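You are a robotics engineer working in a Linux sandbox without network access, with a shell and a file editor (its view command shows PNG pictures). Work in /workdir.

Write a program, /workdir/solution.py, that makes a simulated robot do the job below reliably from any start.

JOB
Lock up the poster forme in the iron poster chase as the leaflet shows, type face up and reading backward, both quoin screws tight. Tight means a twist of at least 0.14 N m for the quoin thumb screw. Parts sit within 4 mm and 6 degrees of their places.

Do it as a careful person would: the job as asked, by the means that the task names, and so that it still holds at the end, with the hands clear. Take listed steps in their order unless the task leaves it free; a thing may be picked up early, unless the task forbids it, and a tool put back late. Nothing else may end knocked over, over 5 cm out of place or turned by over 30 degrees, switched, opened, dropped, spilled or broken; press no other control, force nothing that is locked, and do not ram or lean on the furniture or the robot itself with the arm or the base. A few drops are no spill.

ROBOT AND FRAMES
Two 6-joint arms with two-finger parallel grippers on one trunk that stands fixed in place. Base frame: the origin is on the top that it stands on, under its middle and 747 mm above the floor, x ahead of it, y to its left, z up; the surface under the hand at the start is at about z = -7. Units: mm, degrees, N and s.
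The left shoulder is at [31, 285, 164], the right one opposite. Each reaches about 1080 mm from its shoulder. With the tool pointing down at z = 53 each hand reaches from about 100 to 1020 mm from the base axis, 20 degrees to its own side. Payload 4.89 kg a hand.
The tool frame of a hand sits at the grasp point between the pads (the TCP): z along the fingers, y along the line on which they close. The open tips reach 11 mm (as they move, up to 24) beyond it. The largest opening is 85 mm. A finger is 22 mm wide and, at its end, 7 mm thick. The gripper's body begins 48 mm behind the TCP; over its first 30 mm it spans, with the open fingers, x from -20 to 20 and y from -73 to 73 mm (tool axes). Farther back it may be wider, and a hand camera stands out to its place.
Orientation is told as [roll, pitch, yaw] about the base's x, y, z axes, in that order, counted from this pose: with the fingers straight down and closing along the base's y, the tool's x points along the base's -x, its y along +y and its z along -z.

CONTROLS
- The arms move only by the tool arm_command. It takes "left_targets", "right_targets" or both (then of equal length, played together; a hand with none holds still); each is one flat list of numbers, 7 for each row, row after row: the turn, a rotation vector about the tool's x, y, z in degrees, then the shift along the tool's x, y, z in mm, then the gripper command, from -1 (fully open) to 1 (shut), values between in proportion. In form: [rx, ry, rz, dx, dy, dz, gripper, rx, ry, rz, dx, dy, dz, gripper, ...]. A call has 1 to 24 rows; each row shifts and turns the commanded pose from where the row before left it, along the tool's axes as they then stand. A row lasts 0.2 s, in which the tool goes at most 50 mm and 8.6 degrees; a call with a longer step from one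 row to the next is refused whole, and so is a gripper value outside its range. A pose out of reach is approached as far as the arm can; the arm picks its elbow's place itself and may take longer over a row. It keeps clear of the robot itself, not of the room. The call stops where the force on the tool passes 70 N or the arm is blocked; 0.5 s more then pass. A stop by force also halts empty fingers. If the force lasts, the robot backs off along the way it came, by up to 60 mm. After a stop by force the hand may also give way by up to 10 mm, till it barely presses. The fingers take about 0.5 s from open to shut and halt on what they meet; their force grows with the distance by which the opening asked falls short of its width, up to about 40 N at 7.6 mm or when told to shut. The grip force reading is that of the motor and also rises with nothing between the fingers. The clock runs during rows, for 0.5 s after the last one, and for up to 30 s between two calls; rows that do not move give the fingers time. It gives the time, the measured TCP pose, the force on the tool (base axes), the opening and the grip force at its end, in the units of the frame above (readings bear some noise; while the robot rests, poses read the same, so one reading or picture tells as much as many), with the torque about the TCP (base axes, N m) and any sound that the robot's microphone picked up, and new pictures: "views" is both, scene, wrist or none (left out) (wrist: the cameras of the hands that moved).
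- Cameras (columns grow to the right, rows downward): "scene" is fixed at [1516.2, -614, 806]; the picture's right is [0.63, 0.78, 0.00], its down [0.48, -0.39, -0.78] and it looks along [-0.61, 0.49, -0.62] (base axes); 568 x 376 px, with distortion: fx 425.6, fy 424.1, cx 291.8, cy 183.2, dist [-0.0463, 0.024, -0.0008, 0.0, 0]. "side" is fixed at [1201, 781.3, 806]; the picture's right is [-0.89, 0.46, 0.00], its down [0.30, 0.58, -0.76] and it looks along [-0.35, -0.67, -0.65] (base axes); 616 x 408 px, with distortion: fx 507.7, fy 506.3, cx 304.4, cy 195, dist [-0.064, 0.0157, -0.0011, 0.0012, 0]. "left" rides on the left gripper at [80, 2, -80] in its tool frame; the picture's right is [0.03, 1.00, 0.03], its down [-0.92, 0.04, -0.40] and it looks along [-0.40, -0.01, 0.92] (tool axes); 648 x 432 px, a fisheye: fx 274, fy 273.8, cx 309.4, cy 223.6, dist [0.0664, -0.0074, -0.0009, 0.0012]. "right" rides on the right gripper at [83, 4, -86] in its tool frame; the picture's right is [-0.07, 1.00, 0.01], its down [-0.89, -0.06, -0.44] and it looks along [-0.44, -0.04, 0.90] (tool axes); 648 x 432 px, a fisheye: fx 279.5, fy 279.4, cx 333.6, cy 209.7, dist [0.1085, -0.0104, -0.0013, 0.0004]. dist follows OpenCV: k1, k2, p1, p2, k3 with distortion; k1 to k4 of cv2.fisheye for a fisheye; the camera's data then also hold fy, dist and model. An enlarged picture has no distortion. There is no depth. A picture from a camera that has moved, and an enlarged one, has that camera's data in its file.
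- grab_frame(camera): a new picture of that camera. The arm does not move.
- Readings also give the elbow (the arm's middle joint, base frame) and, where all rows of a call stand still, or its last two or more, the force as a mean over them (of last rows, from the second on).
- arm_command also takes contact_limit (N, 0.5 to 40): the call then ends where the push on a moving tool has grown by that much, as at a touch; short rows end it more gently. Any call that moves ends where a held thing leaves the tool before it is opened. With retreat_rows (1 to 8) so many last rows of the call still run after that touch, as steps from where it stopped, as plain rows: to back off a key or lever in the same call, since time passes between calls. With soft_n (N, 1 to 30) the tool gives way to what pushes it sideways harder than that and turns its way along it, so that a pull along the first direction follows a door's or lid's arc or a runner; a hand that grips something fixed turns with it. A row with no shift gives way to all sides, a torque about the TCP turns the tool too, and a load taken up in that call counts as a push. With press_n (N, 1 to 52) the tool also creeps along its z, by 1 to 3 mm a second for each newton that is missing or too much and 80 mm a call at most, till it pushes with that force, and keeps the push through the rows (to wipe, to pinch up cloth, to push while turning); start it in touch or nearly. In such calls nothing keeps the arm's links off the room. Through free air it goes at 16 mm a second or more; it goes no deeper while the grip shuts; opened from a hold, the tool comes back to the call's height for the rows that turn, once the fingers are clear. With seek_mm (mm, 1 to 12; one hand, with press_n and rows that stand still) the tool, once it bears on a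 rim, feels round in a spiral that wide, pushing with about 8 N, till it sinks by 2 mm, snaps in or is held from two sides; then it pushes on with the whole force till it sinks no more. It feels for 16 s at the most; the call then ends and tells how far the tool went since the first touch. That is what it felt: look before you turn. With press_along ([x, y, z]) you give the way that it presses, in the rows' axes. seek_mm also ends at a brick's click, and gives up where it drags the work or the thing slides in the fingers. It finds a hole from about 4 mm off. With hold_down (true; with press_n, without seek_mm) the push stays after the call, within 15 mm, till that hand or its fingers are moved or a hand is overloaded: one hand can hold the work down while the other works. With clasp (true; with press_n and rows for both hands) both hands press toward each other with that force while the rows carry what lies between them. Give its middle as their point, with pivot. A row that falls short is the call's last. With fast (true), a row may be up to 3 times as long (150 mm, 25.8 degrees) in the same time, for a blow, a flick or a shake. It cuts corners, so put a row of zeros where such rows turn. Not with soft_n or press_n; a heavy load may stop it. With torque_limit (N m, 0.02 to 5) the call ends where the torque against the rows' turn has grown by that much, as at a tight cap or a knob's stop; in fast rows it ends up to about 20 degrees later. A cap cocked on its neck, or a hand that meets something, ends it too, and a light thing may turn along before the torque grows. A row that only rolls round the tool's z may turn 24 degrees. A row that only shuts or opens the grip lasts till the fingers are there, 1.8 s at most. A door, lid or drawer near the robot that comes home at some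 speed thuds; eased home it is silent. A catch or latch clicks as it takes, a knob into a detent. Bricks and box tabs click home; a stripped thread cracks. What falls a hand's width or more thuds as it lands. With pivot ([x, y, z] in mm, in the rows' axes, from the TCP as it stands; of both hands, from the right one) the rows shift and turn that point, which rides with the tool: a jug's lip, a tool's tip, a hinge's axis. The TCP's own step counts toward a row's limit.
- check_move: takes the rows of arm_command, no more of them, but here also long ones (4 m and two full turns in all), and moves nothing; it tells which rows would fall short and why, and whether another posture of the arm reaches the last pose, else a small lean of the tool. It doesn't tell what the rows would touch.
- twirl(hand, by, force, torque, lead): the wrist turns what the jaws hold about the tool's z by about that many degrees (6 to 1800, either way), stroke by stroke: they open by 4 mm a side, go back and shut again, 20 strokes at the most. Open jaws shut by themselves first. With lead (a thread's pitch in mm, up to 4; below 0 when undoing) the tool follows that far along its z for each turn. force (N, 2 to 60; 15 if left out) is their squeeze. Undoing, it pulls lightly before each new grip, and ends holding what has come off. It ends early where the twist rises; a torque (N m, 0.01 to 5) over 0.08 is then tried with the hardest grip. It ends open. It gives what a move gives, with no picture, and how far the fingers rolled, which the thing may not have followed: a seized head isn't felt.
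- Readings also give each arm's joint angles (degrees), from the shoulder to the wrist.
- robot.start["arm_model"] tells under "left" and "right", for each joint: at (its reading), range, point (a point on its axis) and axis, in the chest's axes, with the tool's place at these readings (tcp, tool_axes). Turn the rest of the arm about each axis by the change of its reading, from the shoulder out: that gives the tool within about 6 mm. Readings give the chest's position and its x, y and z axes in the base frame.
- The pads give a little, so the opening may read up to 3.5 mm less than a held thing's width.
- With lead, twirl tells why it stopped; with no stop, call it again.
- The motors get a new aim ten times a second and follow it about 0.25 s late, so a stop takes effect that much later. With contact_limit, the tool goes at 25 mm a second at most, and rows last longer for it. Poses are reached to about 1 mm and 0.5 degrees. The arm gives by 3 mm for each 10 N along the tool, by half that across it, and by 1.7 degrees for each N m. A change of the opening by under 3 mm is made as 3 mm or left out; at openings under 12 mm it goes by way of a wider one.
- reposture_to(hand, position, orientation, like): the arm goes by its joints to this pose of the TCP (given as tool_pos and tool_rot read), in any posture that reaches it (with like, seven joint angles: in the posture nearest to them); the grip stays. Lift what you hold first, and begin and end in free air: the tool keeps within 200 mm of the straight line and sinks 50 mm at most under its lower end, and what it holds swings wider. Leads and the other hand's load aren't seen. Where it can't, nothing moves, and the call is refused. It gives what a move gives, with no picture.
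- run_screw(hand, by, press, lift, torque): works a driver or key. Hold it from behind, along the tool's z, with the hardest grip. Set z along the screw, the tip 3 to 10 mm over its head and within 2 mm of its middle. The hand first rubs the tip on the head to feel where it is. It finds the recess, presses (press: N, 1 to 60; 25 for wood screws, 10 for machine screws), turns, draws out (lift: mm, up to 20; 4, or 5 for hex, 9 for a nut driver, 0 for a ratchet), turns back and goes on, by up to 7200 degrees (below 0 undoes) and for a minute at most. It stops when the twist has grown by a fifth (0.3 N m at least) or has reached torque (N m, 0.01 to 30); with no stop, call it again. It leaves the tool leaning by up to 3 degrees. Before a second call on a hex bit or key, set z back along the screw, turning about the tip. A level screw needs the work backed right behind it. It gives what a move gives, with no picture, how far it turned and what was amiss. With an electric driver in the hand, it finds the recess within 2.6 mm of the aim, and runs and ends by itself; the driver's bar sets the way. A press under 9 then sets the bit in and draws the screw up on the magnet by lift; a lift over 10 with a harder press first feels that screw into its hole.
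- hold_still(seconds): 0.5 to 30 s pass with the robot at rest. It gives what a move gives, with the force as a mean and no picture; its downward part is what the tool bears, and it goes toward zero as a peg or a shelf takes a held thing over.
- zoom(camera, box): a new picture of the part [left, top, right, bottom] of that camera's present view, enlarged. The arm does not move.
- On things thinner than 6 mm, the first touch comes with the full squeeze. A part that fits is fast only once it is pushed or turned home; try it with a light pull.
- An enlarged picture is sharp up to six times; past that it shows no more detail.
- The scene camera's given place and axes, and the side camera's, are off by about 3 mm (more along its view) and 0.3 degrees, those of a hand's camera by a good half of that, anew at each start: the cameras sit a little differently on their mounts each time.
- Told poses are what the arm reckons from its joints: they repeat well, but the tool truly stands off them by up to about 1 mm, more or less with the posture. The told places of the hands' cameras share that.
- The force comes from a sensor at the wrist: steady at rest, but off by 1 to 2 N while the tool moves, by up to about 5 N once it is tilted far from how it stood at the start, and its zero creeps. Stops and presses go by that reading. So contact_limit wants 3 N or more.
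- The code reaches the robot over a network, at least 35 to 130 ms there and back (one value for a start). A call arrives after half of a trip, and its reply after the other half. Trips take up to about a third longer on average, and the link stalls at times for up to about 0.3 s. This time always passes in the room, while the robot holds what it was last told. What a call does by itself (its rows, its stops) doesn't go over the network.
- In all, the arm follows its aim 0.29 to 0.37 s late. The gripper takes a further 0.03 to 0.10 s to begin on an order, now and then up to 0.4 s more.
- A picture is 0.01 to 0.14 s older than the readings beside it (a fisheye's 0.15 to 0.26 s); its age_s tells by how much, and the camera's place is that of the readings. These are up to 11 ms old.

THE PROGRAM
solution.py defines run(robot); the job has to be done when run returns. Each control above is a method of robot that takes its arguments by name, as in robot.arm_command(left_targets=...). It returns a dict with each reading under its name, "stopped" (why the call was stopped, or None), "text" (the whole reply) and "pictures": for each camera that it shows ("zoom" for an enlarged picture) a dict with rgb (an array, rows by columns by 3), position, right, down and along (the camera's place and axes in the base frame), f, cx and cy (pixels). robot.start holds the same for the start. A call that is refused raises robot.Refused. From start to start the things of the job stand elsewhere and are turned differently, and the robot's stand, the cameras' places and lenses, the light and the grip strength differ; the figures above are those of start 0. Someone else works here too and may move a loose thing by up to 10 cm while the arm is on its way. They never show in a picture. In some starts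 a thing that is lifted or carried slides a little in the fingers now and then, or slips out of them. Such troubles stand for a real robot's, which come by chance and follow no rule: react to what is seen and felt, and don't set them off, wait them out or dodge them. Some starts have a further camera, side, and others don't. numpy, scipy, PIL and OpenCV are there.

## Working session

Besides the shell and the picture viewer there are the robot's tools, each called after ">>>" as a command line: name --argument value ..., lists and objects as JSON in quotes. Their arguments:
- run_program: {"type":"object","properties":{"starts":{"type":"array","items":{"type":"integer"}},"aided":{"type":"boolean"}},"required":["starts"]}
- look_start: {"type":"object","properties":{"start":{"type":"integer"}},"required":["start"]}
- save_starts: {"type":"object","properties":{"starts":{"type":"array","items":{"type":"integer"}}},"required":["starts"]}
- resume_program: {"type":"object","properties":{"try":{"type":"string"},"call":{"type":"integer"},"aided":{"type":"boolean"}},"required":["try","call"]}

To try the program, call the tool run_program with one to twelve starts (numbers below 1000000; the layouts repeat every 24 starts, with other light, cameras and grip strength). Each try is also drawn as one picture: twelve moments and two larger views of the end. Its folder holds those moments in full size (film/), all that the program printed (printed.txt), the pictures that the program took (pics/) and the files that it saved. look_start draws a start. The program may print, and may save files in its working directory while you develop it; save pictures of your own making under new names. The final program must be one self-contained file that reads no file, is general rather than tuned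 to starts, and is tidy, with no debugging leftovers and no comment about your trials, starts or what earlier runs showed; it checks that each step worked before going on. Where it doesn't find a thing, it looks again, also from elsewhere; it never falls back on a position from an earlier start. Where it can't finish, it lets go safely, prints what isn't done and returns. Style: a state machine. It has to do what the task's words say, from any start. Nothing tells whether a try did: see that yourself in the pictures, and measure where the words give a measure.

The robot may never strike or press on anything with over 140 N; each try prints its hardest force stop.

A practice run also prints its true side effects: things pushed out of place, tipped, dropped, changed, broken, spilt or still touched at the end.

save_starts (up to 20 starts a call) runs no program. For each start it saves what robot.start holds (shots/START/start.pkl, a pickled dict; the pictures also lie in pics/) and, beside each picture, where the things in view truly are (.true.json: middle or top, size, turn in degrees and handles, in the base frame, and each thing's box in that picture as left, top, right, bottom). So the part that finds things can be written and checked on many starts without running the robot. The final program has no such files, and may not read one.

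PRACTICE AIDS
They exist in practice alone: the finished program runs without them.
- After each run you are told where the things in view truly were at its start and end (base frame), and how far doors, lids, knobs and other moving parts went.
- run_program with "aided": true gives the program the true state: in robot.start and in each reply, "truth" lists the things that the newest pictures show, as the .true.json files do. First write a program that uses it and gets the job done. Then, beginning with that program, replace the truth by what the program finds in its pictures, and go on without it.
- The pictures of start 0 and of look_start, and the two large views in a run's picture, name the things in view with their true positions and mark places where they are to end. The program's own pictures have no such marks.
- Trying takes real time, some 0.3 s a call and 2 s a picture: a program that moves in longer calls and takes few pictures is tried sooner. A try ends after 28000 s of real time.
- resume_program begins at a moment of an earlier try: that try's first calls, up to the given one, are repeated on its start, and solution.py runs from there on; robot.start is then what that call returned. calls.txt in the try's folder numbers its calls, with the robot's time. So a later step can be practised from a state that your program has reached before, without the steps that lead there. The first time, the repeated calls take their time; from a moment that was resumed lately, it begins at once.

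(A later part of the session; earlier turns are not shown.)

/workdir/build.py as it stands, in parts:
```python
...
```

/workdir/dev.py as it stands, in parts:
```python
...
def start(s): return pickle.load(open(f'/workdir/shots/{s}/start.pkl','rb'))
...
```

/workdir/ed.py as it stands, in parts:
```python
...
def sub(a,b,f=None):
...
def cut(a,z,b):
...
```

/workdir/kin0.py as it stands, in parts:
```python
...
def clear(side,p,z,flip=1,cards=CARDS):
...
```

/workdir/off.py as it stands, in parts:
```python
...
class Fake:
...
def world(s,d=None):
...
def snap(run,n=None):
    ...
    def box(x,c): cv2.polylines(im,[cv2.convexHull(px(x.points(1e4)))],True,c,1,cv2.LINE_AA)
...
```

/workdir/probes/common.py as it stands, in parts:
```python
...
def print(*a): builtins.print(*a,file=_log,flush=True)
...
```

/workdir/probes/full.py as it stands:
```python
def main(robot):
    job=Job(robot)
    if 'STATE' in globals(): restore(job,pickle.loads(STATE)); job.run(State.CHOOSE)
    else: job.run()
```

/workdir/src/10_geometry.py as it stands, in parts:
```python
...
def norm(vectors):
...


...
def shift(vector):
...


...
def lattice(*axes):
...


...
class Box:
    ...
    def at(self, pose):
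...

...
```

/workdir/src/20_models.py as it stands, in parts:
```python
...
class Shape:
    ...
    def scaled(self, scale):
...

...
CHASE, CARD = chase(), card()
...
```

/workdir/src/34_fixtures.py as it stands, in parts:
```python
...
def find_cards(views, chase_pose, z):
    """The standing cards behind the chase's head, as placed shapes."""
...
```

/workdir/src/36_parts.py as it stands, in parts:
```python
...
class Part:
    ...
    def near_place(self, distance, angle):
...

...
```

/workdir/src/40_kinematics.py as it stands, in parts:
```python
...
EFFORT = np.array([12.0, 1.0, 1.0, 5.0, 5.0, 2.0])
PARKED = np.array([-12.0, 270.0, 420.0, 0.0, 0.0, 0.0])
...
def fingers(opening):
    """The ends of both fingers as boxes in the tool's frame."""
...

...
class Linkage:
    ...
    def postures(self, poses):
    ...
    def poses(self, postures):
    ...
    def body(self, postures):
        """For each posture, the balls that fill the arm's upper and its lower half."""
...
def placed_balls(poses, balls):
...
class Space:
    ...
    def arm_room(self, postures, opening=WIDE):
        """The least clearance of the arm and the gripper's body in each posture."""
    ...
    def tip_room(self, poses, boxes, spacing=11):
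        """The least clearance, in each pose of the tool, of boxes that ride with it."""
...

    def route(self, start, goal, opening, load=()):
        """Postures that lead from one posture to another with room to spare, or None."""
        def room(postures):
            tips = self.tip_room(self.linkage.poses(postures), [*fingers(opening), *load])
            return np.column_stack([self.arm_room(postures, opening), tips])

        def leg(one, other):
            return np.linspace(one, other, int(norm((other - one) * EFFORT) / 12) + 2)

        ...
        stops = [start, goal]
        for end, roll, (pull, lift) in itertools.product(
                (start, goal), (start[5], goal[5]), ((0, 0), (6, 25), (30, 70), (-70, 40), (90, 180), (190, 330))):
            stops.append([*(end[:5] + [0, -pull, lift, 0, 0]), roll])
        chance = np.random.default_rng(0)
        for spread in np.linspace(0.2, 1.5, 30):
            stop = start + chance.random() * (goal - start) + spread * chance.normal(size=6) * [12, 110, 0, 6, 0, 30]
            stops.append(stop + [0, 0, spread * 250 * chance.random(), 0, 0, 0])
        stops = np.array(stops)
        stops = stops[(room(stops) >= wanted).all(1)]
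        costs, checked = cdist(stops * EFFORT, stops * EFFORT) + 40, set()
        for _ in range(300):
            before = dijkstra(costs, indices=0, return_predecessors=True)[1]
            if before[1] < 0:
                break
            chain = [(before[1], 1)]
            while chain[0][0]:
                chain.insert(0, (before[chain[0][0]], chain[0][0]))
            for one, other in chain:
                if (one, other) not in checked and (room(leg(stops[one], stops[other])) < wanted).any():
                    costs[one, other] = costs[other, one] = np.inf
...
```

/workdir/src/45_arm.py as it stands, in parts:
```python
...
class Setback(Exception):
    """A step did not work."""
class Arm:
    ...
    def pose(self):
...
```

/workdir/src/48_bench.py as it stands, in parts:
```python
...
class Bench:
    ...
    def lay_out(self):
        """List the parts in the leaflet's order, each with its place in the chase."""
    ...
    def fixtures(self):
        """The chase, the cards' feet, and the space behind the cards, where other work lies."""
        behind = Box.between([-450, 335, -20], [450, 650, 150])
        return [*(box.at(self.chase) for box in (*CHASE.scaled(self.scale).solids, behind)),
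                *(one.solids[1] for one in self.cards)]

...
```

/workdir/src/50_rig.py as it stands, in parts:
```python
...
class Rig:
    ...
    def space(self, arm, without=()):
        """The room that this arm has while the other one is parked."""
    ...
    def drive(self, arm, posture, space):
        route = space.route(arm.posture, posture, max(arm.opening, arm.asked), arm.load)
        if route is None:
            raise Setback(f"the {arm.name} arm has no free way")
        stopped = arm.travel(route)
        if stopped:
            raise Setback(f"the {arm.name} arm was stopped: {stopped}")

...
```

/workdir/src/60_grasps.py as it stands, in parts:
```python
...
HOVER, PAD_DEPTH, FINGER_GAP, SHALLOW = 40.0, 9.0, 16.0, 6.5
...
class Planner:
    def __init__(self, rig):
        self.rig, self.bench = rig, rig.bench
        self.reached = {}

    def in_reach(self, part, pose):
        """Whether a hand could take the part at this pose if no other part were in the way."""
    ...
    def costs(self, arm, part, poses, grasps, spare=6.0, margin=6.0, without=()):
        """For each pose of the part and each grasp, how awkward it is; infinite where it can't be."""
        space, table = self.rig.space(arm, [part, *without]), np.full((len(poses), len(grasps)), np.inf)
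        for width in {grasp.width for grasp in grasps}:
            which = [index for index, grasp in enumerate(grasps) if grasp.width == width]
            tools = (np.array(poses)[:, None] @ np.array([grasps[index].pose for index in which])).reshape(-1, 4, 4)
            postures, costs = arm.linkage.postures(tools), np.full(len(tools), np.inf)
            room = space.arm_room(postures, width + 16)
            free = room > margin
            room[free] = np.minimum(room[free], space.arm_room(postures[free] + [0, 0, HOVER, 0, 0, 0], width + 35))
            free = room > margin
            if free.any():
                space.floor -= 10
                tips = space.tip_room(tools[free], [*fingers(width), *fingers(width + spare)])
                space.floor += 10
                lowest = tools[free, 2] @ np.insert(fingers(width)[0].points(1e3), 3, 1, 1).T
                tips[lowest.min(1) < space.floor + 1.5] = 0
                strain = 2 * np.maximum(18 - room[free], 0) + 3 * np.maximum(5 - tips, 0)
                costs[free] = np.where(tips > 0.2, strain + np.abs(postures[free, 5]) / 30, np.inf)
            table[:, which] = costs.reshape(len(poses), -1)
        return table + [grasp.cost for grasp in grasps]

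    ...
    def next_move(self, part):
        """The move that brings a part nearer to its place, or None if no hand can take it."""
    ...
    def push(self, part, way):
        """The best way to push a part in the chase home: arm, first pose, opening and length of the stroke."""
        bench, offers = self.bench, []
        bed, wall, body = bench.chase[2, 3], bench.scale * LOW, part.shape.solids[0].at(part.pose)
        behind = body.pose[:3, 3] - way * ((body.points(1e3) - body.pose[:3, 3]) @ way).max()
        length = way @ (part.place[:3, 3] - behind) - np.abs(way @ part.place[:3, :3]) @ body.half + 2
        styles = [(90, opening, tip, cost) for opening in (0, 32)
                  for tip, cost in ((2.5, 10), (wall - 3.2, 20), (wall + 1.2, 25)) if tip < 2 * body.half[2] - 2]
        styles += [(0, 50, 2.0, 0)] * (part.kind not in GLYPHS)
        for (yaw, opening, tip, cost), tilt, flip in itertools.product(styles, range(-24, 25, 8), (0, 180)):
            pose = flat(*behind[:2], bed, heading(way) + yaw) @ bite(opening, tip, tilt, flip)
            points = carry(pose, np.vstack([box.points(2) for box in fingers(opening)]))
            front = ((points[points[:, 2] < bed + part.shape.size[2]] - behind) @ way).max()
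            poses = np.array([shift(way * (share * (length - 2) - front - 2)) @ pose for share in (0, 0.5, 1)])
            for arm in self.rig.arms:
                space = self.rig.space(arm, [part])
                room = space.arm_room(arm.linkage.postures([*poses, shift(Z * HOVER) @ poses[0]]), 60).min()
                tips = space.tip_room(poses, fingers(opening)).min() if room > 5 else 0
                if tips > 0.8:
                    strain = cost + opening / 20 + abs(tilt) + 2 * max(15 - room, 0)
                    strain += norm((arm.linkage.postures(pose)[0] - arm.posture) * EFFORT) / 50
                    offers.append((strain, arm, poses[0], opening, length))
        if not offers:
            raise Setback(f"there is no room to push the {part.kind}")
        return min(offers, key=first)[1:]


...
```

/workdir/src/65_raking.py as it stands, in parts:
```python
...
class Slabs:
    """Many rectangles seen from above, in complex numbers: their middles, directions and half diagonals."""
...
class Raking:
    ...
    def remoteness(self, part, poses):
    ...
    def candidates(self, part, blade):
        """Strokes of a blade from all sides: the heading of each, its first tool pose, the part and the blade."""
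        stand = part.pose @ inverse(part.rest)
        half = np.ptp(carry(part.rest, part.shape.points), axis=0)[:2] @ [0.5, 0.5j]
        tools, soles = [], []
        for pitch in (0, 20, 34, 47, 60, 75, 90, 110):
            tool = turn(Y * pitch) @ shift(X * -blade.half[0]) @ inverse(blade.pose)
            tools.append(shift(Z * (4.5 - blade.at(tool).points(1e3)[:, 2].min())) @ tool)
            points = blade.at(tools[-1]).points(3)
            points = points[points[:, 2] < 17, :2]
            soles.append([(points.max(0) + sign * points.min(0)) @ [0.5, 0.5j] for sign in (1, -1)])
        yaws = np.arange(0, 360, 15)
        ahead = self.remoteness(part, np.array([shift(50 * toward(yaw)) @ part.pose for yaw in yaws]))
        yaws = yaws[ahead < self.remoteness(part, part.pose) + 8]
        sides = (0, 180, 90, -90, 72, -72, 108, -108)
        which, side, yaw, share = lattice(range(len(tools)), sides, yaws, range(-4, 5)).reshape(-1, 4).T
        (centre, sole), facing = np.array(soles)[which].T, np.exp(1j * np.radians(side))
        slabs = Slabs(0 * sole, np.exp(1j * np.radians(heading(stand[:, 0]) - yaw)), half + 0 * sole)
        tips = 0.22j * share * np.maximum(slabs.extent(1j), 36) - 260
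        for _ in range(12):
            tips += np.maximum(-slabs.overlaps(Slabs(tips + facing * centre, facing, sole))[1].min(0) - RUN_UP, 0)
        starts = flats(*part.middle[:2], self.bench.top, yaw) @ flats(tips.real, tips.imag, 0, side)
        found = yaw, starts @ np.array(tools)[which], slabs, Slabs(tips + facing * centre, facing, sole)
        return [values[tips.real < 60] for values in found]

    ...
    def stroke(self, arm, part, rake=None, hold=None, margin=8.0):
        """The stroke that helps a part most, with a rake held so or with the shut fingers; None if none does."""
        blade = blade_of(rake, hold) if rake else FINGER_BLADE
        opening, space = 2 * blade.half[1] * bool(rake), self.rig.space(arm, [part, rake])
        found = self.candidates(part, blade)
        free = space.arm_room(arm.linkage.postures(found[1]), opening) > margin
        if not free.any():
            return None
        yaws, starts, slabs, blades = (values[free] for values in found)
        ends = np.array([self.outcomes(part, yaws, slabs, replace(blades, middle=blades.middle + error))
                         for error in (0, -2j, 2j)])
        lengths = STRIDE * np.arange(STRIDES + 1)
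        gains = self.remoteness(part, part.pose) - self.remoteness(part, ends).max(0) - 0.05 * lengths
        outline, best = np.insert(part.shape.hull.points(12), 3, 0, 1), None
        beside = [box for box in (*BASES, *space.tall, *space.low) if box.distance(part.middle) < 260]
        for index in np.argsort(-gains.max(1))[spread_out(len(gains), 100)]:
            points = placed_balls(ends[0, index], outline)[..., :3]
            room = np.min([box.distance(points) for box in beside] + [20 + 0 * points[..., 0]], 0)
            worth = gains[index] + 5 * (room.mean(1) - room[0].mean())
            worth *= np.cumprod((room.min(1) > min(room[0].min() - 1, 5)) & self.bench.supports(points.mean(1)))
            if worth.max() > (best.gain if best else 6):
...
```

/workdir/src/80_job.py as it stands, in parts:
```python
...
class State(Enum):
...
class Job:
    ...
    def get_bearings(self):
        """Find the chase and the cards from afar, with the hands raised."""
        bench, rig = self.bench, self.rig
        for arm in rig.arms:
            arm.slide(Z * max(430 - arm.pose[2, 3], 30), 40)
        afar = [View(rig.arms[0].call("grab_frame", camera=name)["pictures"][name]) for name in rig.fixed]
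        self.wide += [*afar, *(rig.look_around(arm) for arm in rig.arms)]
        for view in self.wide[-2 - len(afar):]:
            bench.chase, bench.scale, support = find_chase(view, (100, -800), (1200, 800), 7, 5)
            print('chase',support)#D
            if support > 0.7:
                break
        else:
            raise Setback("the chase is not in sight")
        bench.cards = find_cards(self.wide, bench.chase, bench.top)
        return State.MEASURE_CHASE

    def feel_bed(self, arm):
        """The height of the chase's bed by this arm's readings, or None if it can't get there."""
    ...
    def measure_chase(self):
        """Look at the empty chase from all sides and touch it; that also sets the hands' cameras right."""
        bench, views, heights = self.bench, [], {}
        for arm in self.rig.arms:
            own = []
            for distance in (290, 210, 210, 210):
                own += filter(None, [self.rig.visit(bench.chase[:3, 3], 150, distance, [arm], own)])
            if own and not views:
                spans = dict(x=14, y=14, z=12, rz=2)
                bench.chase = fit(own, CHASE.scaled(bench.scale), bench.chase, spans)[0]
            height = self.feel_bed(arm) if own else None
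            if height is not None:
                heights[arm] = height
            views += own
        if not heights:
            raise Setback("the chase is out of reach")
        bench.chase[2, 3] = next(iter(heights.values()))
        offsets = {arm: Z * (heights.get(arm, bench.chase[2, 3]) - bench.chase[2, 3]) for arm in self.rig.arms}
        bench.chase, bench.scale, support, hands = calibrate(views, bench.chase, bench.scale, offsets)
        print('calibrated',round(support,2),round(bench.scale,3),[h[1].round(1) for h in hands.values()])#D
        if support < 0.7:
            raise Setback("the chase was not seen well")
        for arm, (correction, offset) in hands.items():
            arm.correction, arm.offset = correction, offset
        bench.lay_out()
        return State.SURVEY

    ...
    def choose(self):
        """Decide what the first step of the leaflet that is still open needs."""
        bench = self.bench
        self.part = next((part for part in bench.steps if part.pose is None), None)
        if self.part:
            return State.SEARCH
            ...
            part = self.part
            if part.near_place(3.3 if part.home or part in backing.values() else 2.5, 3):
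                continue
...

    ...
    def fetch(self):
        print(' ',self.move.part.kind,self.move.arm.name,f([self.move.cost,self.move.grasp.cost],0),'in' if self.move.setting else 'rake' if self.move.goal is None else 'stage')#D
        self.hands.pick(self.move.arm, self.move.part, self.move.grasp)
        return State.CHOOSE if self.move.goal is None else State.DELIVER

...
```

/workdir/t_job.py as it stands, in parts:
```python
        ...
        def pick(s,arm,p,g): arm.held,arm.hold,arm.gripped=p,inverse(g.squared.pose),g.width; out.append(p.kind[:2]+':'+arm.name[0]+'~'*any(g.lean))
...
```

```bash
cd /workdir; cat src/30_views.py src/32_search.py src/36_parts.py; grep -n "^def \|^class \|    def " src/10_geometry.py | cut -c1-110; sed -n 1,22p src/20_models.py
```

```text
# ----------------------------------------------------------------------------
# Pictures, and fitting the edges of a shape to them
# ----------------------------------------------------------------------------
class View:
    """A picture with its camera; `screens` are boxes that stand in the way."""

    def __init__(self, picture, screens=()):
        self.picture = picture
        self.rgb = picture["rgb"].astype(np.float32)
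        self.size = np.array(self.rgb.shape[1::-1])
        self.told = np.eye(4)
        self.told[:3] = np.column_stack([picture[key] for key in ("right", "down", "along", "position")])
        self.pose = self.told
        self.arm, self.tool = None, None
        self.screens = list(screens)

    @property
    def eye(self):
        return self.pose[:3, 3]

    def project(self, points):
        lens = self.picture
        x, y, z = np.moveaxis((points - self.eye) @ self.pose[:3, :3], -1, 0)
        if lens.get("model") == "fisheye":
            radius = np.hypot(x, y) + 1e-9
            angle = np.arctan2(radius, z)
            stretch = angle * np.polyval([*lens["dist"][3::-1], 1], angle ** 2) / radius
            x, y = x * stretch, y * stretch
        else:
            x, y = x / np.maximum(z, 1e-3), y / np.maximum(z, 1e-3)
            if "dist" in lens:
                k1, k2, p1, p2 = lens["dist"][:4]
                square = np.minimum(x * x + y * y, 2)
                stretch = 1 + k1 * square + k2 * square ** 2
                x, y = (x * stretch + 2 * p1 * x * y + p2 * (square + 2 * x * x),
                        y * stretch + 2 * p2 * x * y + p1 * (square + 2 * y * y))
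        return np.stack([lens["cx"] + lens["f"] * x, lens["cy"] + lens.get("fy", lens["f"]) * y], -1)

    def frames(self, points, border=3):
        pixels = self.project(points)
        return ((pixels > border) & (pixels < self.size - 1 - border)).all(-1)

    def sees(self, points, screens=()):
        seen = self.frames(points)
        for box in (*self.screens, *screens):
            seen &= ~box.hides(self.eye, points)
        return seen

    def colours(self, pixels):
        grid = np.clip(pixels, -1e4, 1e4).astype(np.float32).reshape(len(pixels), -1, 2)
        found = cv2.remap(self.rgb, grid, None, cv2.INTER_LINEAR, borderMode=cv2.BORDER_REPLICATE)
        return found.reshape(*pixels.shape[:-1], 3)


def edge_profiles(view, pixels, normals, reach):
    """How much of a sharp edge there is at each half pixel along each normal, from 0 to 1."""
    steps = np.arange(-2 * reach - 2, 2 * reach + 3) / 2
    lines = pixels[:, None] + normals[:, None] * steps[:, None]
    along = normals[:, None, ::-1] * [1, -1]
    colour = np.log(sum(view.colours(lines + k * along) for k in (-1, 0, 1)) / 3 + 40)
    change = colour[:, 4:] - colour[:, :-4]
    strength = norm(change - 0.8 * cv2.blur(change, (21, 1)))
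    peak = cv2.dilate(strength, np.ones((1, 5), np.uint8)) + 1e-6
    return (strength / peak) ** 2 * peak ** 2 / (peak ** 2 + 0.08 ** 2) * (strength < 1.3 * norm(change))


def align(views, trace, tangents, spans, spreads=(), coarse=1.0):
    """Find the numbers for which the points `trace(numbers)` lie on the edges of the views.

    The first numbers are searched within their `spans`; further ones are only
    refined, from `coarse` pixels off, and held back by their `spreads`.
    Returns the numbers and each point's support.
    """
    scales = np.array([*spans, *spreads], float)
    numbers = np.zeros(len(scales))

    def pixels_at(values):
        return [view.project(points) for view, points in zip(views, trace(values))]

    pixels = pixels_at(numbers)
    normals = [unit(view.project(points + 0.1 * along) - here)[:, ::-1] * [1, -1]
               for view, points, along, here in zip(views, trace(numbers), tangents, pixels)]
    slopes = np.column_stack([
        ((np.vstack(pixels_at(step)) - np.vstack(pixels)) * np.vstack(normals)).sum(1) / step.sum()
        for step in np.diag(scales / 100)])
    travel = np.abs(slopes[:, :len(spans)]) * spans
    reach = int(min(travel.sum(1).max(), 90) + 6 + 2 * coarse)
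    profiles = np.vstack([edge_profiles(view, here, normal, reach)
                          for view, here, normal in zip(views, pixels, normals) if len(here)])
    offsets = np.arange(-2 * reach, 2 * reach + 1) / 2

    def read(table, moved):
        columns = np.clip(np.rint(2 * (moved + reach)), 0, 4 * reach).astype(np.int32)
        return table.ravel()[columns + np.arange(len(table), dtype=np.int32) * table.shape[1]]

    if len(spans):
        counts = np.clip(np.ceil(travel.max(0) / 1.5), 1, 10).astype(int)
        coarse = max(coarse, 0.5 * (travel.max(0) / counts).max())
        trials = lattice(*[np.linspace(-s, s, 2 * n + 1) for s, n in zip(spans, counts)])
        trials = trials.reshape(-1, len(spans)).astype(np.float32)
        widened = cv2.dilate(profiles, np.ones((1, 2 * int(1.5 * coarse) + 1), np.uint8))
        widened = cv2.GaussianBlur(widened, (0, 1), coarse)
        some = slice(None, None, max(1, len(profiles) // 150))
        moved = trials @ slopes[some, :len(spans)].T.astype(np.float32)
        numbers[:len(spans)] = trials[read(widened[some], moved).sum(1).argmax()]
    for blur in np.geomspace(coarse, 0.7, 14):
        pull = profiles * np.exp(-0.5 * ((offsets - (slopes @ numbers)[:, None]) / blur) ** 2)
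        mass = pull.sum(1) + 1e-9
        weighted = slopes.T * (mass / (mass + 1))
        numbers = np.linalg.solve(weighted @ slopes + np.diag(1 / scales ** 2), weighted @ (pull @ offsets / mass))
    return numbers, read(cv2.dilate(profiles, np.ones((1, 3), np.uint8)), slopes @ numbers)

def fit(views, shape, pose, spans, screens=()):
    """Move the shape onto its edges in the views.

    `spans` tells how far to search for each of x, y, z, rx, ry, rz (the
    shape's own axes) and scale. Returns the pose, the scale and the share of
    the edges in sight that the pictures bear out.
    """
    solids = [box.at(pose) for box in shape.solids]
    points, facings = carry(pose, shape.points), shape.facings @ pose[:3, :3].T
    seen = [view.sees(points, [*solids, *screens]) & ((facings * (view.eye - points)).sum(1) >= 0) for view in views]
    if np.sum(seen) < 30:
        return pose, 1.0, 0.0

    def placed(numbers):
        named = dict(zip(spans, numbers))
        x, y, z, rx, ry, rz, scale = (named.get(key, 0.0) for key in ("x", "y", "z", "rx", "ry", "rz", "scale"))
        return pose @ shift([x, y, z]) @ turn([rx, ry, rz]), 1 + scale

    def trace(numbers):
        moved, scale = placed(numbers)
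        return [carry(moved, scale * shape.points[mask]) for mask in seen]

    tangents = [shape.tangents[mask] @ pose[:3, :3].T for mask in seen]
    numbers, support = align(views, trace, tangents, list(spans.values()))
    return *placed(numbers), support.sum() / (len(support) + 10)


class Chart:
    """The edges that some views show in a patch of the room, as seen from above."""
    BINS = 12

    def __init__(self, views, low, high, step):
        self.views, self.low, self.step = views, np.array(low[:2], float), step
        self.cells = ((np.array(high[:2]) - self.low) // step).astype(int)
        self.levels = {}

    def points(self, z, split=1):
        grid = lattice(*[np.arange(split * count) / split for count in self.cells])
        return np.insert(self.low + self.step * grid, 2, z, -1)

    def blank(self, table, corners):
        cells = np.int32(np.rint((corners[:, :2] - self.low) / self.step))
        cv2.fillConvexPoly(table, cv2.convexHull(cells[:, ::-1]), 0)

    def outside(self, boxes):
        free = np.ones(self.cells, np.uint8)
        for box in boxes:
            self.blank(free, box.points(1e4))
        return free

    def edges(self, z):
        """For each direction, how clear an edge there is in each cell at this height, from 0 to 100."""
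        if z not in self.levels:
            fine = self.points(z, 2)
            total, weight = np.full((self.BINS, *self.cells), 0.002, np.float32), np.full(self.cells, 0.01)
            for view in self.views:
                seen = view.sees(fine[::2, ::2])
                if seen.any():
                    j, i, columns, rows = cv2.boundingRect(seen.astype(np.uint8))
                    image = view.colours(view.project(fine[2 * i:2 * (i + rows), 2 * j:2 * (j + columns)]))
                    total[:, i:i + rows, j:j + columns] += self.respond(image) * seen[i:i + rows, j:j + columns]
                    weight += seen
            self.levels[z] = (100 * total / weight).astype(np.int16)
        return self.levels[z]

    def respond(self, image):
        image = cv2.GaussianBlur(np.log(image + 40), (0, 0), 0.7)
        dx, dy = np.gradient(image, axis=(0, 1))
        xx, xy, yy = (np.einsum("ijk,ijk->ij", a, b) for a, b in ((dx, dx), (dx, dy), (dy, dy)))
        sharp = cv2.morphologyEx(np.sqrt(xx + yy), cv2.MORPH_TOPHAT, np.ones((7, 7), np.uint8))
        peak = cv2.dilate(sharp, np.ones((3, 3), np.uint8))
        clear = sharp * peak / (peak ** 2 + 0.03 ** 2)
        maps = []
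        for cos, sin, _ in (toward(yaw).tolist() for yaw in np.arange(self.BINS) * 180 / self.BINS):
            share = (sin * sin * xx - 2 * sin * cos * xy + cos * cos * yy) / (xx + yy + 1e-9)
            near = cv2.dilate(clear * cv2.pow(share, 8), np.ones((3, 3), np.uint8))[::2, ::2]
            maps.append(near - 0.7 * cv2.blur(near, (15, 15)))
        return np.array(maps)

    def search(self, shape, z, count, period=360, allowed=True):
        """The likeliest poses of a shape that stands at this height."""
        level = np.flatnonzero(np.abs(shape.tangents[:, 2]) < 0.75)[::3]
        points, directions = shape.points[level], heading(shape.tangents[level])
        rim = int(norm(points[:, :2]).max() / self.step) + 2
        heights = z + 4 * np.rint(points[:, 2] / 4)
        tables = {height: np.pad(self.edges(height), ((0, 0), (rim, rim), (rim, rim))) for height in set(heights)}
        best, yaws = np.zeros(self.cells, np.int16), np.zeros(self.cells, np.float32)
        for yaw in np.linspace(0, period, int(period * rim / 100) + 1, endpoint=False):
            cells = np.rint(carry(turn(Z * yaw), points)[:, :2] / self.step).astype(int) + rim
            bins = np.rint((directions + yaw) * self.BINS / 180).astype(int) % self.BINS
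            score = np.zeros(self.cells, np.int16)
            for (i, j), height, which in zip(cells, heights, bins):
                score += tables[height][which, i:i + self.cells[0], j:j + self.cells[1]]
            yaws[score > best] = yaw
            best = np.maximum(best, score)
        best *= allowed
        poses = []
        while len(poses) < count and best.any():
            i, j = np.unravel_index(best.argmax(), best.shape)
            poses.append(flat(*(self.low + self.step * np.array([i, j])), z, yaws[i, j]))
            self.blank(best, carry(poses[-1], np.clip(shape.hull.points(1e4), [-70, -15, 0], [70, 15, 0])))
            cv2.circle(best, (int(j), int(i)), 4, 0, -1)
        return poses


# ----------------------------------------------------------------------------
# Finding the loose parts
# ----------------------------------------------------------------------------
BELIEVABLE = 0.55


@dataclass(eq=False)
class Part:
    kind: str
    shape: Shape
    pose: np.ndarray = None
    place: np.ndarray = None
    last_seen: np.ndarray = None
    lead: float = 0.0   # how much better it has looked this way round than the other
    home: bool = False  # pushed until it bore, or screwed tight

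    @property
    def name(self):
        return f"letter {self.kind}" if self.kind in GLYPHS else self.kind

    @property
    def hull(self):
        return self.shape.hull.at(self.pose)

    @property
    def middle(self):
        return self.hull.pose[:3, 3]

    @property
    def rest(self):
        return max(self.rests(), key=lambda rest: rest[2, :3] @ self.pose[2, :3])

    def forget(self):
        self.last_seen, self.pose, self.home = self.middle, None, False

    def near_place(self, distance, angle):
        if self.pose is None or self.pose[2, 2] < 0.99:
            return False
        period = 360 if self.kind in GLYPHS and self.kind != "I" else 180
        askew = abs(wrap(heading(self.pose[:, 0]) - heading(self.place[:, 0]), period))
        x, y, z = (self.pose - self.place)[:3, 3]
        return np.hypot(x, y) < distance and z < 3 and (askew < angle or self.kind == "screw")

    def boxes(self, pose=None):
        """The room that it takes up at a pose, or where it lies."""
        boxes = [self.shape.hull]
        if self.kind == "quoin":
            boss = 2 * BOSS_RADIUS * self.shape.size[2] / BOSS_TOP
            boxes = [self.shape.solids[0], Box.standing(boss, boss, 0, self.shape.size[2])]
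        return [box.at(self.pose if pose is None else pose) for box in boxes]

    def rests(self):
        """Its poses when it lies on each of its faces, over the origin."""
        rests = []
        for face in FACES[self.kind]:
            middle = carry(turn(face), self.shape.hull.pose[:3, 3])
            rests.append(shift([*-middle[:2], -carry(turn(face), self.shape.edges)[..., 2].min()]) @ turn(face))
        return rests


def inked(part, points):
    """Which points of a letter, in its own frame, lie on its printing face."""
    scale = part.shape.size[1] / BODY
    outlines = [scale * np.reshape(flat_list, (-1, 2)) for flat_list in GLYPHS[part.kind]]
    return np.array([sum(cv2.pointPolygonTest(np.float32(outline), (x, y), False) > 0 for outline in outlines) == 1
                     for x, y, _ in points.tolist()])


def colour_doubt(views, part, pose):
    """How badly the colours on top of a part at this pose suit it; 0 if they suit it well."""
    face_up = part.kind in GLYPHS and pose[2, 2] > 0.8
    box = part.shape.hull if face_up else part.shape.solids[0]
    points = box.grown(np.where(np.abs(pose[2, :3]) > 0.7, 0, -1.5)).points(2.5)
    points = points[points @ np.rint(pose[2, :3]) > (points @ np.rint(pose[2, :3])).max() - 0.1]
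    ink, placed, doubts = inked(part, points) if face_up else None, carry(pose, points), []
    for view in views:
        seen = view.sees(placed)
        if seen.mean() > 0.6:
            colours = view.colours(view.project(placed[seen]))
            tints = -np.diff(colours, axis=1) / (colours.mean(1, keepdims=True) + 20)
            material, doubt = part.kind if part.kind in TINTS else "wood", 0.0
            if face_up:
                material = "red ink" if part.kind in "SALE" else "black ink"
                likeness = -unit(tints[:, 1] - tints[:, 1].mean()) @ unit(ink[seen] - ink[seen].mean())
                tints, doubt = tints[ink[seen]], 0.5 * max(0, 0.75 - likeness) * (part.kind != "I")
            tint = np.median(tints, 0)
            doubts.append(doubt + 2 * np.abs(tint - np.clip(tint, *TINTS[material])).sum())
    return min(doubts, default=0.2)


def weigh(views, part, rest, stand, play=3.0, screens=()):
    """Fit a part that rests near a level pose; returns its score and its pose."""
    shape = part.shape.at(rest)
    swing = np.degrees(play / norm(shape.hull.half[:2]))
    for share in (1, 0.35):
        spans = dict(x=share * play, y=share * play, rz=share * swing)
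        if part.kind == "screw" and abs(rest[2, 2]) > 0.9:
            del spans["rz"]
        stand, _, support = fit(views, shape, stand, spans, screens)
    return support - colour_doubt(views, part, stand @ rest), stand @ rest


def sightings(chart, part, z, count, toppled, allowed=True):
    """Scored poses at which the part may lie, the best first."""
    found = []
    for rest in part.rests()[:None if toppled else 1]:
        for stand in chart.search(part.shape.at(rest).upper_half(), z, count, allowed=allowed):
            for spin in (0, 180) if part.kind in GLYPHS or rest[2, 2] < 0.9 else (0,):
                score, pose = weigh(chart.views, part, rest, stand @ turn(Z * spin), 3 * chart.step)
                found.append((score - 0.06 * (rest[2, 2] < 0.9), pose))
    return sorted(found, key=lambda one: -one[0])


def identify(chart, parts, z, taken, toppled, within=True):
    """Give poses to as many of the parts as the chart shows outside the boxes that are taken."""
    taken = list(taken)
    for _ in range(4):
        missing = {part.kind: part for part in parts if part.pose is None}
        allowed = chart.outside(taken) & within
        offers = [(score, kind, pose) for kind, part in missing.items()
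                  for score, pose in sightings(chart, part, z, 4, kind in toppled, allowed) if score > BELIEVABLE]
        before = len(taken)
        for _, kind, pose in sorted(offers, key=lambda offer: -offer[0]):
            part = next((part for part in parts if part.kind == kind and part.pose is None), None)
            if part and not any(part.shape.hull.grown(-4).at(pose).meets(box) for box in taken):
                part.pose = pose
                taken.append(part.hull)
        if len(taken) == before:
            break


24:def norm(vectors):
28:def unit(vectors):
32:def wrap(angle, period=360.0):
36:def shift(vector):
42:def turn(vector):
48:def flat(x, y, z, yaw=0.0):
52:def flats(x, y, z, yaw):
59:def carry(pose, points):
63:def heading(vector):
67:def toward(yaw):
71:def turn_between(one, other):
76:def lattice(*axes):
81:class Box:
86:    def between(low, high):
91:    def standing(length, width, bottom, top):
94:    def at(self, pose):
97:    def grown(self, margin):
100:    def distance(self, points):
105:    def meets(self, other):
110:    def hides(self, eye, points):
119:    def points(self, spacing):
123:    def edges(self):
# ----------------------------------------------------------------------------
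# Shapes of the things, at their nominal size; z = 0 is where they stand
# ----------------------------------------------------------------------------
class Shape:
    """Solid boxes, and points along the edges that show in a picture.

    The last edges may have `sides`: directions from which alone they show.
    """

    def __init__(self, solids, edges, sides=()):
        self.solids, self.edges = solids, np.array(edges, float)
        self.sides = np.vstack([np.zeros((len(edges) - len(sides), 3)), np.reshape(sides, (-1, 3))])
        weights = np.minimum(norm(self.edges[:, 1] - self.edges[:, 0]), 50)
        ends = np.cumsum(weights)
        along = (np.arange(300) + 0.5) * ends[-1] / 300
        which = np.searchsorted(ends, along)
        spans = self.edges[which, 1] - self.edges[which, 0]
        self.tangents, self.facings = unit(spans), self.sides[which]
        self.points = self.edges[which, 1] - spans * ((ends[which] - along) / weights[which])[:, None]
        self.hull = Box.between(self.edges.min((0, 1)), self.edges.max((0, 1)))
        self.size = 2 * self.hull.half
```

```bash
cd /workdir && cat ed.py && cat > e.py <<'E'
from ed import *
sub('''        bench.cards = find_cards(self.wide, bench.chase, bench.top)
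        return State.MEASURE_CHASE''','''        bench.cards = find_cards(self.wide, bench.chase, bench.top)
        if len(bench.cards) < 2 and self.setbacks[bench.step] < 2:
            raise Setback("a card may be out of sight")
        return State.MEASURE_CHASE''')
sub('''        bench.lay_out()
        return State.SURVEY''','''        bench.cards = max(find_cards(self.wide, bench.chase, bench.top), bench.cards, key=len)
        bench.lay_out()
        return State.SURVEY''')
sub('''        return [*(box.at(self.chase) for box in (*CHASE.scaled(self.scale).solids, behind)),
                *(one.solids[1] for one in self.cards)]''','''        feet = [one.solids[1].at(shift(Z * (self.top + 2 - one.solids[1].pose[2, 3]))) for one in self.cards]
        return [*(box.at(self.chase) for box in (*CHASE.scaled(self.scale).solids, behind)), *feet]''')
cut('''    def route(self, start''','''        stops = np.array(stops)''','''    def own_room(self, postures, boxes):
        """The least clearance, in each posture, of boxes that ride with the tool from the arm's upper half."""
        balls = np.insert(np.vstack([box.points(25) for box in boxes]), 3, 0, 1)
        points, upper = placed_balls(self.linkage.poses(postures), balls), self.linkage.body(postures)[0]
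        return (norm(points[:, :, None, :3] - upper[:, None, :12, :3]) - upper[:, None, :12, 3]).min((1, 2)) - 10

    def route(self, start, goal, opening, load, effort):
        """Postures that lead from one posture to another with room to spare, or None."""
        def room(postures):
            tips = self.tip_room(self.linkage.poses(postures), [*fingers(opening), *load])
            own = self.own_room(postures, load or fingers(opening)[::2])
            return np.column_stack([self.arm_room(postures, opening), tips, own])

        def leg(one, other):
            return np.linspace(one, other, int(norm((other - one) * EFFORT) / 12) + 2)

        wanted = np.minimum(room(np.array([start, goal])).min(0) - 1.5 * effort, np.array([18, 10, 20]) / effort ** 0.5)
        stops = [start, goal]
        for end, roll, (pull, lift) in itertools.product(
                (start, goal), (start[5], goal[5]), ((0, 0), (6, 25), (30, 70), (-70, 40), (90, 180), (190, 330))):
            stops.append([*(end[:5] + [0, -pull, lift, 0, 0]), roll])
        chance = np.random.default_rng()
        for spread in np.linspace(0.2, 1.5, 30 * effort):
            stop = start + chance.random() * (goal - start) + spread * chance.normal(size=6) * [12, 110, 0, 6, 0, 30]
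            stops.append(stop + [0, 0, spread * 250 * chance.random(), 0, 0, 0])
        for end, spread in itertools.product((start, goal), np.linspace(20, 130, 70 * (effort - 1))):
            stops.append(end + spread * (chance.normal(size=6) / EFFORT + [0, 0, 0.7, 0, 0, 0]))
''')
sub('''        for _ in range(300):
            before''','''        for _ in range(300 * effort):
            before''')
sub('''        costs, checked = cdist(stops * EFFORT, stops * EFFORT) + 40, set()''','''        costs, checked = (cdist(stops * EFFORT, stops * EFFORT) + 40) ** effort, set()''')
sub('''        route = space.route(arm.posture, posture, max(arm.opening, arm.asked), arm.load)
''','''        routes = (space.route(arm.posture, posture, max(arm.opening, arm.asked), arm.load, effort) for effort in (1, 2, 3))
        route = next((route for route in routes if route is not None), None)
''')
sub('''        self.reached = {}
''','''        self.reached = {}
        self.failed = []  # poses of the tool at which a part could not be taken
''')
sub('''            table[:, which] = costs.reshape(len(poses), -1)''','''            failures = sum(norm(((tools - tool) * [60, 60, 60, 1]).reshape(-1, 16)) < 25 for tool in self.failed)
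            table[:, which] = np.where(failures < 2, costs + 60 * failures, np.inf).reshape(len(poses), -1)''')
sub('''        self.hands.pick(self.move.arm, self.move.part, self.move.grasp)
''','''        self.planner.failed.append(self.move.part.pose @ self.move.grasp.pose)
        self.hands.pick(self.move.arm, self.move.part, self.move.grasp)
        self.planner.failed.clear()
''')
sub('''            if part.near_place(3.3 if part.home or part in backing.values() else 2.5, 3):''','''            if part.near_place(6 if part.kind == "screw" else 3.3 if part.home or part.kind == "quoin" else 2.5, 3):''')
sub('''            front = ((points[points[:, 2] < bed + part.shape.size[2]] - behind) @ way).max()
''','''            front, low_front = (((points[points[:, 2] < bed + height] - behind) @ way).max()
                                for height in (part.shape.size[2], 2 * body.half[2]))
''')
sub('''                    strain = cost + opening / 20 + abs(tilt) + 2 * max(15 - room, 0)
''','''                    strain = cost + opening / 20 + abs(tilt) + 2 * max(15 - room, 0) + 2 * (front - low_front)
''')
sub('''offers.append((strain, arm, poses[0], opening, length))''','''offers.append((strain, arm, poses[0], opening, length + front - low_front))''')
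sub('''shift(Z * (4.5 - blade''','''shift(Z * (7.5 - blade''')
sub('''        which, side, yaw, share = lattice(range(len(tools)), sides, yaws, range(-4, 5)).reshape(-1, 4).T
''','''        which, side, yaw, share = lattice(range(len(tools)), sides, yaws, range(-4, 5)).reshape(-1, 4).T
        ease = np.where((side == 180) & (which < 3), 0.5, 1)  # drawn at a low pitch, it may wedge on the part
''')
sub('''        found = yaw, starts @ np.array(tools)[which], slabs, Slabs(tips + facing * centre, facing, sole)''','''        found = yaw, starts @ np.array(tools)[which], slabs, Slabs(tips + facing * centre, facing, sole), ease''')
sub('''        yaws, starts, slabs, blades = (values''','''        yaws, starts, slabs, blades, ease = (values''')
sub('''        gains = self.remoteness(part, part.pose) - self.remoteness(part, ends).max(0) - 0.05 * lengths''','''        gains = ease[:, None] * (self.remoteness(part, part.pose) - self.remoteness(part, ends).max(0) - 0.05 * lengths)''')
E
python e.py; cat > t2.py <<'E'
from off import *
job=world(3,snap('025_start3',304)); b=job.bench; b.step=6
m=job.planner.next_move(b.parts[6]); a=m.arm; sp=job.rig.space(a)
g=a.linkage.postures(shift(Z*HOVER)@m.part.pose@m.grasp.pose)[0]; print(g,sp.arm_room(g,72),sp.arm_room(g,46))
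for o in (72,46):
  for e in (1,2,3):
    t=time.time(); r=sp.route(PARKED,g,o,[],e); print(e,r is not None and len(r),time.time()-t)
E
export OMP_NUM_THREADS=1 OPENBLAS_NUM_THREADS=1; python t2.py & python t1.py; wait
```

```text
import glob
def sub(a,b,f=None):
    F=[g for g in ([f] if f else glob.glob('/workdir/src/*.py')) if a in open(g).read()]
    assert len(F)==1 and open(F[0]).read().count(a)==1,(a,F)
    s=open(F[0]).read(); open(F[0],'w').write(s.replace(a,b))
def cut(a,z,b):
    F=[g for g in glob.glob('/workdir/src/*.py') if a in open(g).read()]
    assert len(F)==1 and open(F[0]).read().count(a)==1,(a,F)
    s=open(F[0]).read(); i=s.index(a); j=s.index(z,i+1) if z else len(s); open(F[0],'w').write(s[:i]+b+s[j:])
[ 23.5 758.3  66.4 -19.8  18.8  41.8] [19.5] [19.5]
1 92 0.8368847370147705
2 87 0.09905743598937988
3 108 0.09883999824523926
1 False 0.8437986373901367
2 87 0.13138675689697266
3 97 0.07572627067565918
684 ['side stick'] True
  8 right 0.17 0.00 -0.98 19.14 0 32 0 False 1
  8 right 0.17 0.00 -0.98 19.14 0 32 0 False 1
  8 right 0.53 0.00 -0.85 88.26 0 128 0 True 1
  8 right 0.53 0.00 -0.85 88.26 0 128 0 True 1
  8 right 0.79 0.00 -0.62 98.72 0 144 0 True 0
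  8 right 0.79 0.00 -0.62 98.72 0 144 0 True 0
  8 left 0.17 0.00 -0.98 42.27 37 139 0 True 1
  8 left 0.17 0.00 -0.98 82.06 102 102 0 True 1
  8 left 0.53 0.00 -0.85 98.72 0 144 0 True 1
  8 left 0.53 0.00 -0.85 108.22 0 144 0 True 1
  8 left 0.79 0.00 -0.62 98.72 0 144 0 True 0
  8 left 0.79 0.00 -0.62 108.22 0 144 0 True 0
  3 right 0.17 0.00 -0.98 21.28 -12 46 0 True 1
  3 right 0.17 0.00 -0.98 21.28 -12 46 0 True 1
  3 right 0.53 0.00 -0.85 98.72 0 144 0 True 1
  3 right 0.53 0.00 -0.85 98.72 0 144 0 True 1
  3 right 0.79 0.00 -0.62 98.72 0 144 0 True 0
  3 right 0.79 0.00 -0.62 98.72 0 144 0 True 0
  3 left 0.17 0.00 -0.98 85.26 37 139 0 True 1
  3 left 0.17 0.00 -0.98 85.26 37 139 0 True 1
  3 left 0.53 0.00 -0.85 98.72 0 144 0 True 1
  3 left 0.53 0.00 -0.85 108.22 0 144 0 True 1
  3 left 0.79 0.00 -0.62 98.72 0 144 0 True 0
  3 left 0.79 0.00 -0.62 108.22 0 144 0 True 0
30 22.592557430267334
705 ['side stick'] True
  8 right 0.17 0.00 -0.98 19.14 0 32 0 False 1
  8 right 0.17 0.00 -0.98 19.14 0 32 0 False 1
  8 right 0.53 0.00 -0.85 88.26 0 128 0 True 0
  8 right 0.53 0.00 -0.85 88.26 0 128 0 True 0
  8 right 0.79 0.00 -0.62 98.72 0 144 0 True 0
  8 right 0.79 0.00 -0.62 98.72 0 144 0 True 0
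  8 left 0.17 0.00 -0.98 42.27 37 139 0 True 1
  8 left 0.17 0.00 -0.98 82.06 102 102 0 True 1
  8 left 0.53 0.00 -0.85 98.72 0 144 0 True 0
  8 left 0.53 0.00 -0.85 108.22 0 144 0 True 0
  8 left 0.79 0.00 -0.62 98.72 0 144 0 True 0
  8 left 0.79 0.00 -0.62 108.22 0 144 0 True 0
  3 right 0.17 0.00 -0.98 21.28 -12 46 0 True 1
  3 right 0.17 0.00 -0.98 21.28 -12 46 0 True 1
  3 right 0.53 0.00 -0.85 98.72 0 144 0 True 0
  3 right 0.53 0.00 -0.85 98.72 0 144 0 True 0
  3 right 0.79 0.00 -0.62 98.72 0 144 0 True 0
  3 right 0.79 0.00 -0.62 98.72 0 144 0 True 0
  3 left 0.17 0.00 -0.98 85.26 37 139 0 True 1
  3 left 0.17 0.00 -0.98 85.26 37 139 0 True 1
  3 left 0.53 0.00 -0.85 98.72 0 144 0 True 0
  3 left 0.53 0.00 -0.85 108.22 0 144 0 True 0
  3 left 0.79 0.00 -0.62 98.72 0 144 0 True 0
  3 left 0.79 0.00 -0.62 108.22 0 144 0 True 0
30 22.9149010181427
```

```bash
cd /workdir && cat > e.py <<'E'
from ed import *
sub('''            if part.near_place(6 if part.kind == "screw" else 3.3 if part.home or part.kind == "quoin" else 2.5, 3):''','''            if part.near_place(6 if part.kind == "screw" else 3.3 if part.home or part in backing.values() else 2.5, 3):''')
E
python e.py; python build.py probes/full.py
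```

```text
(no output)
```

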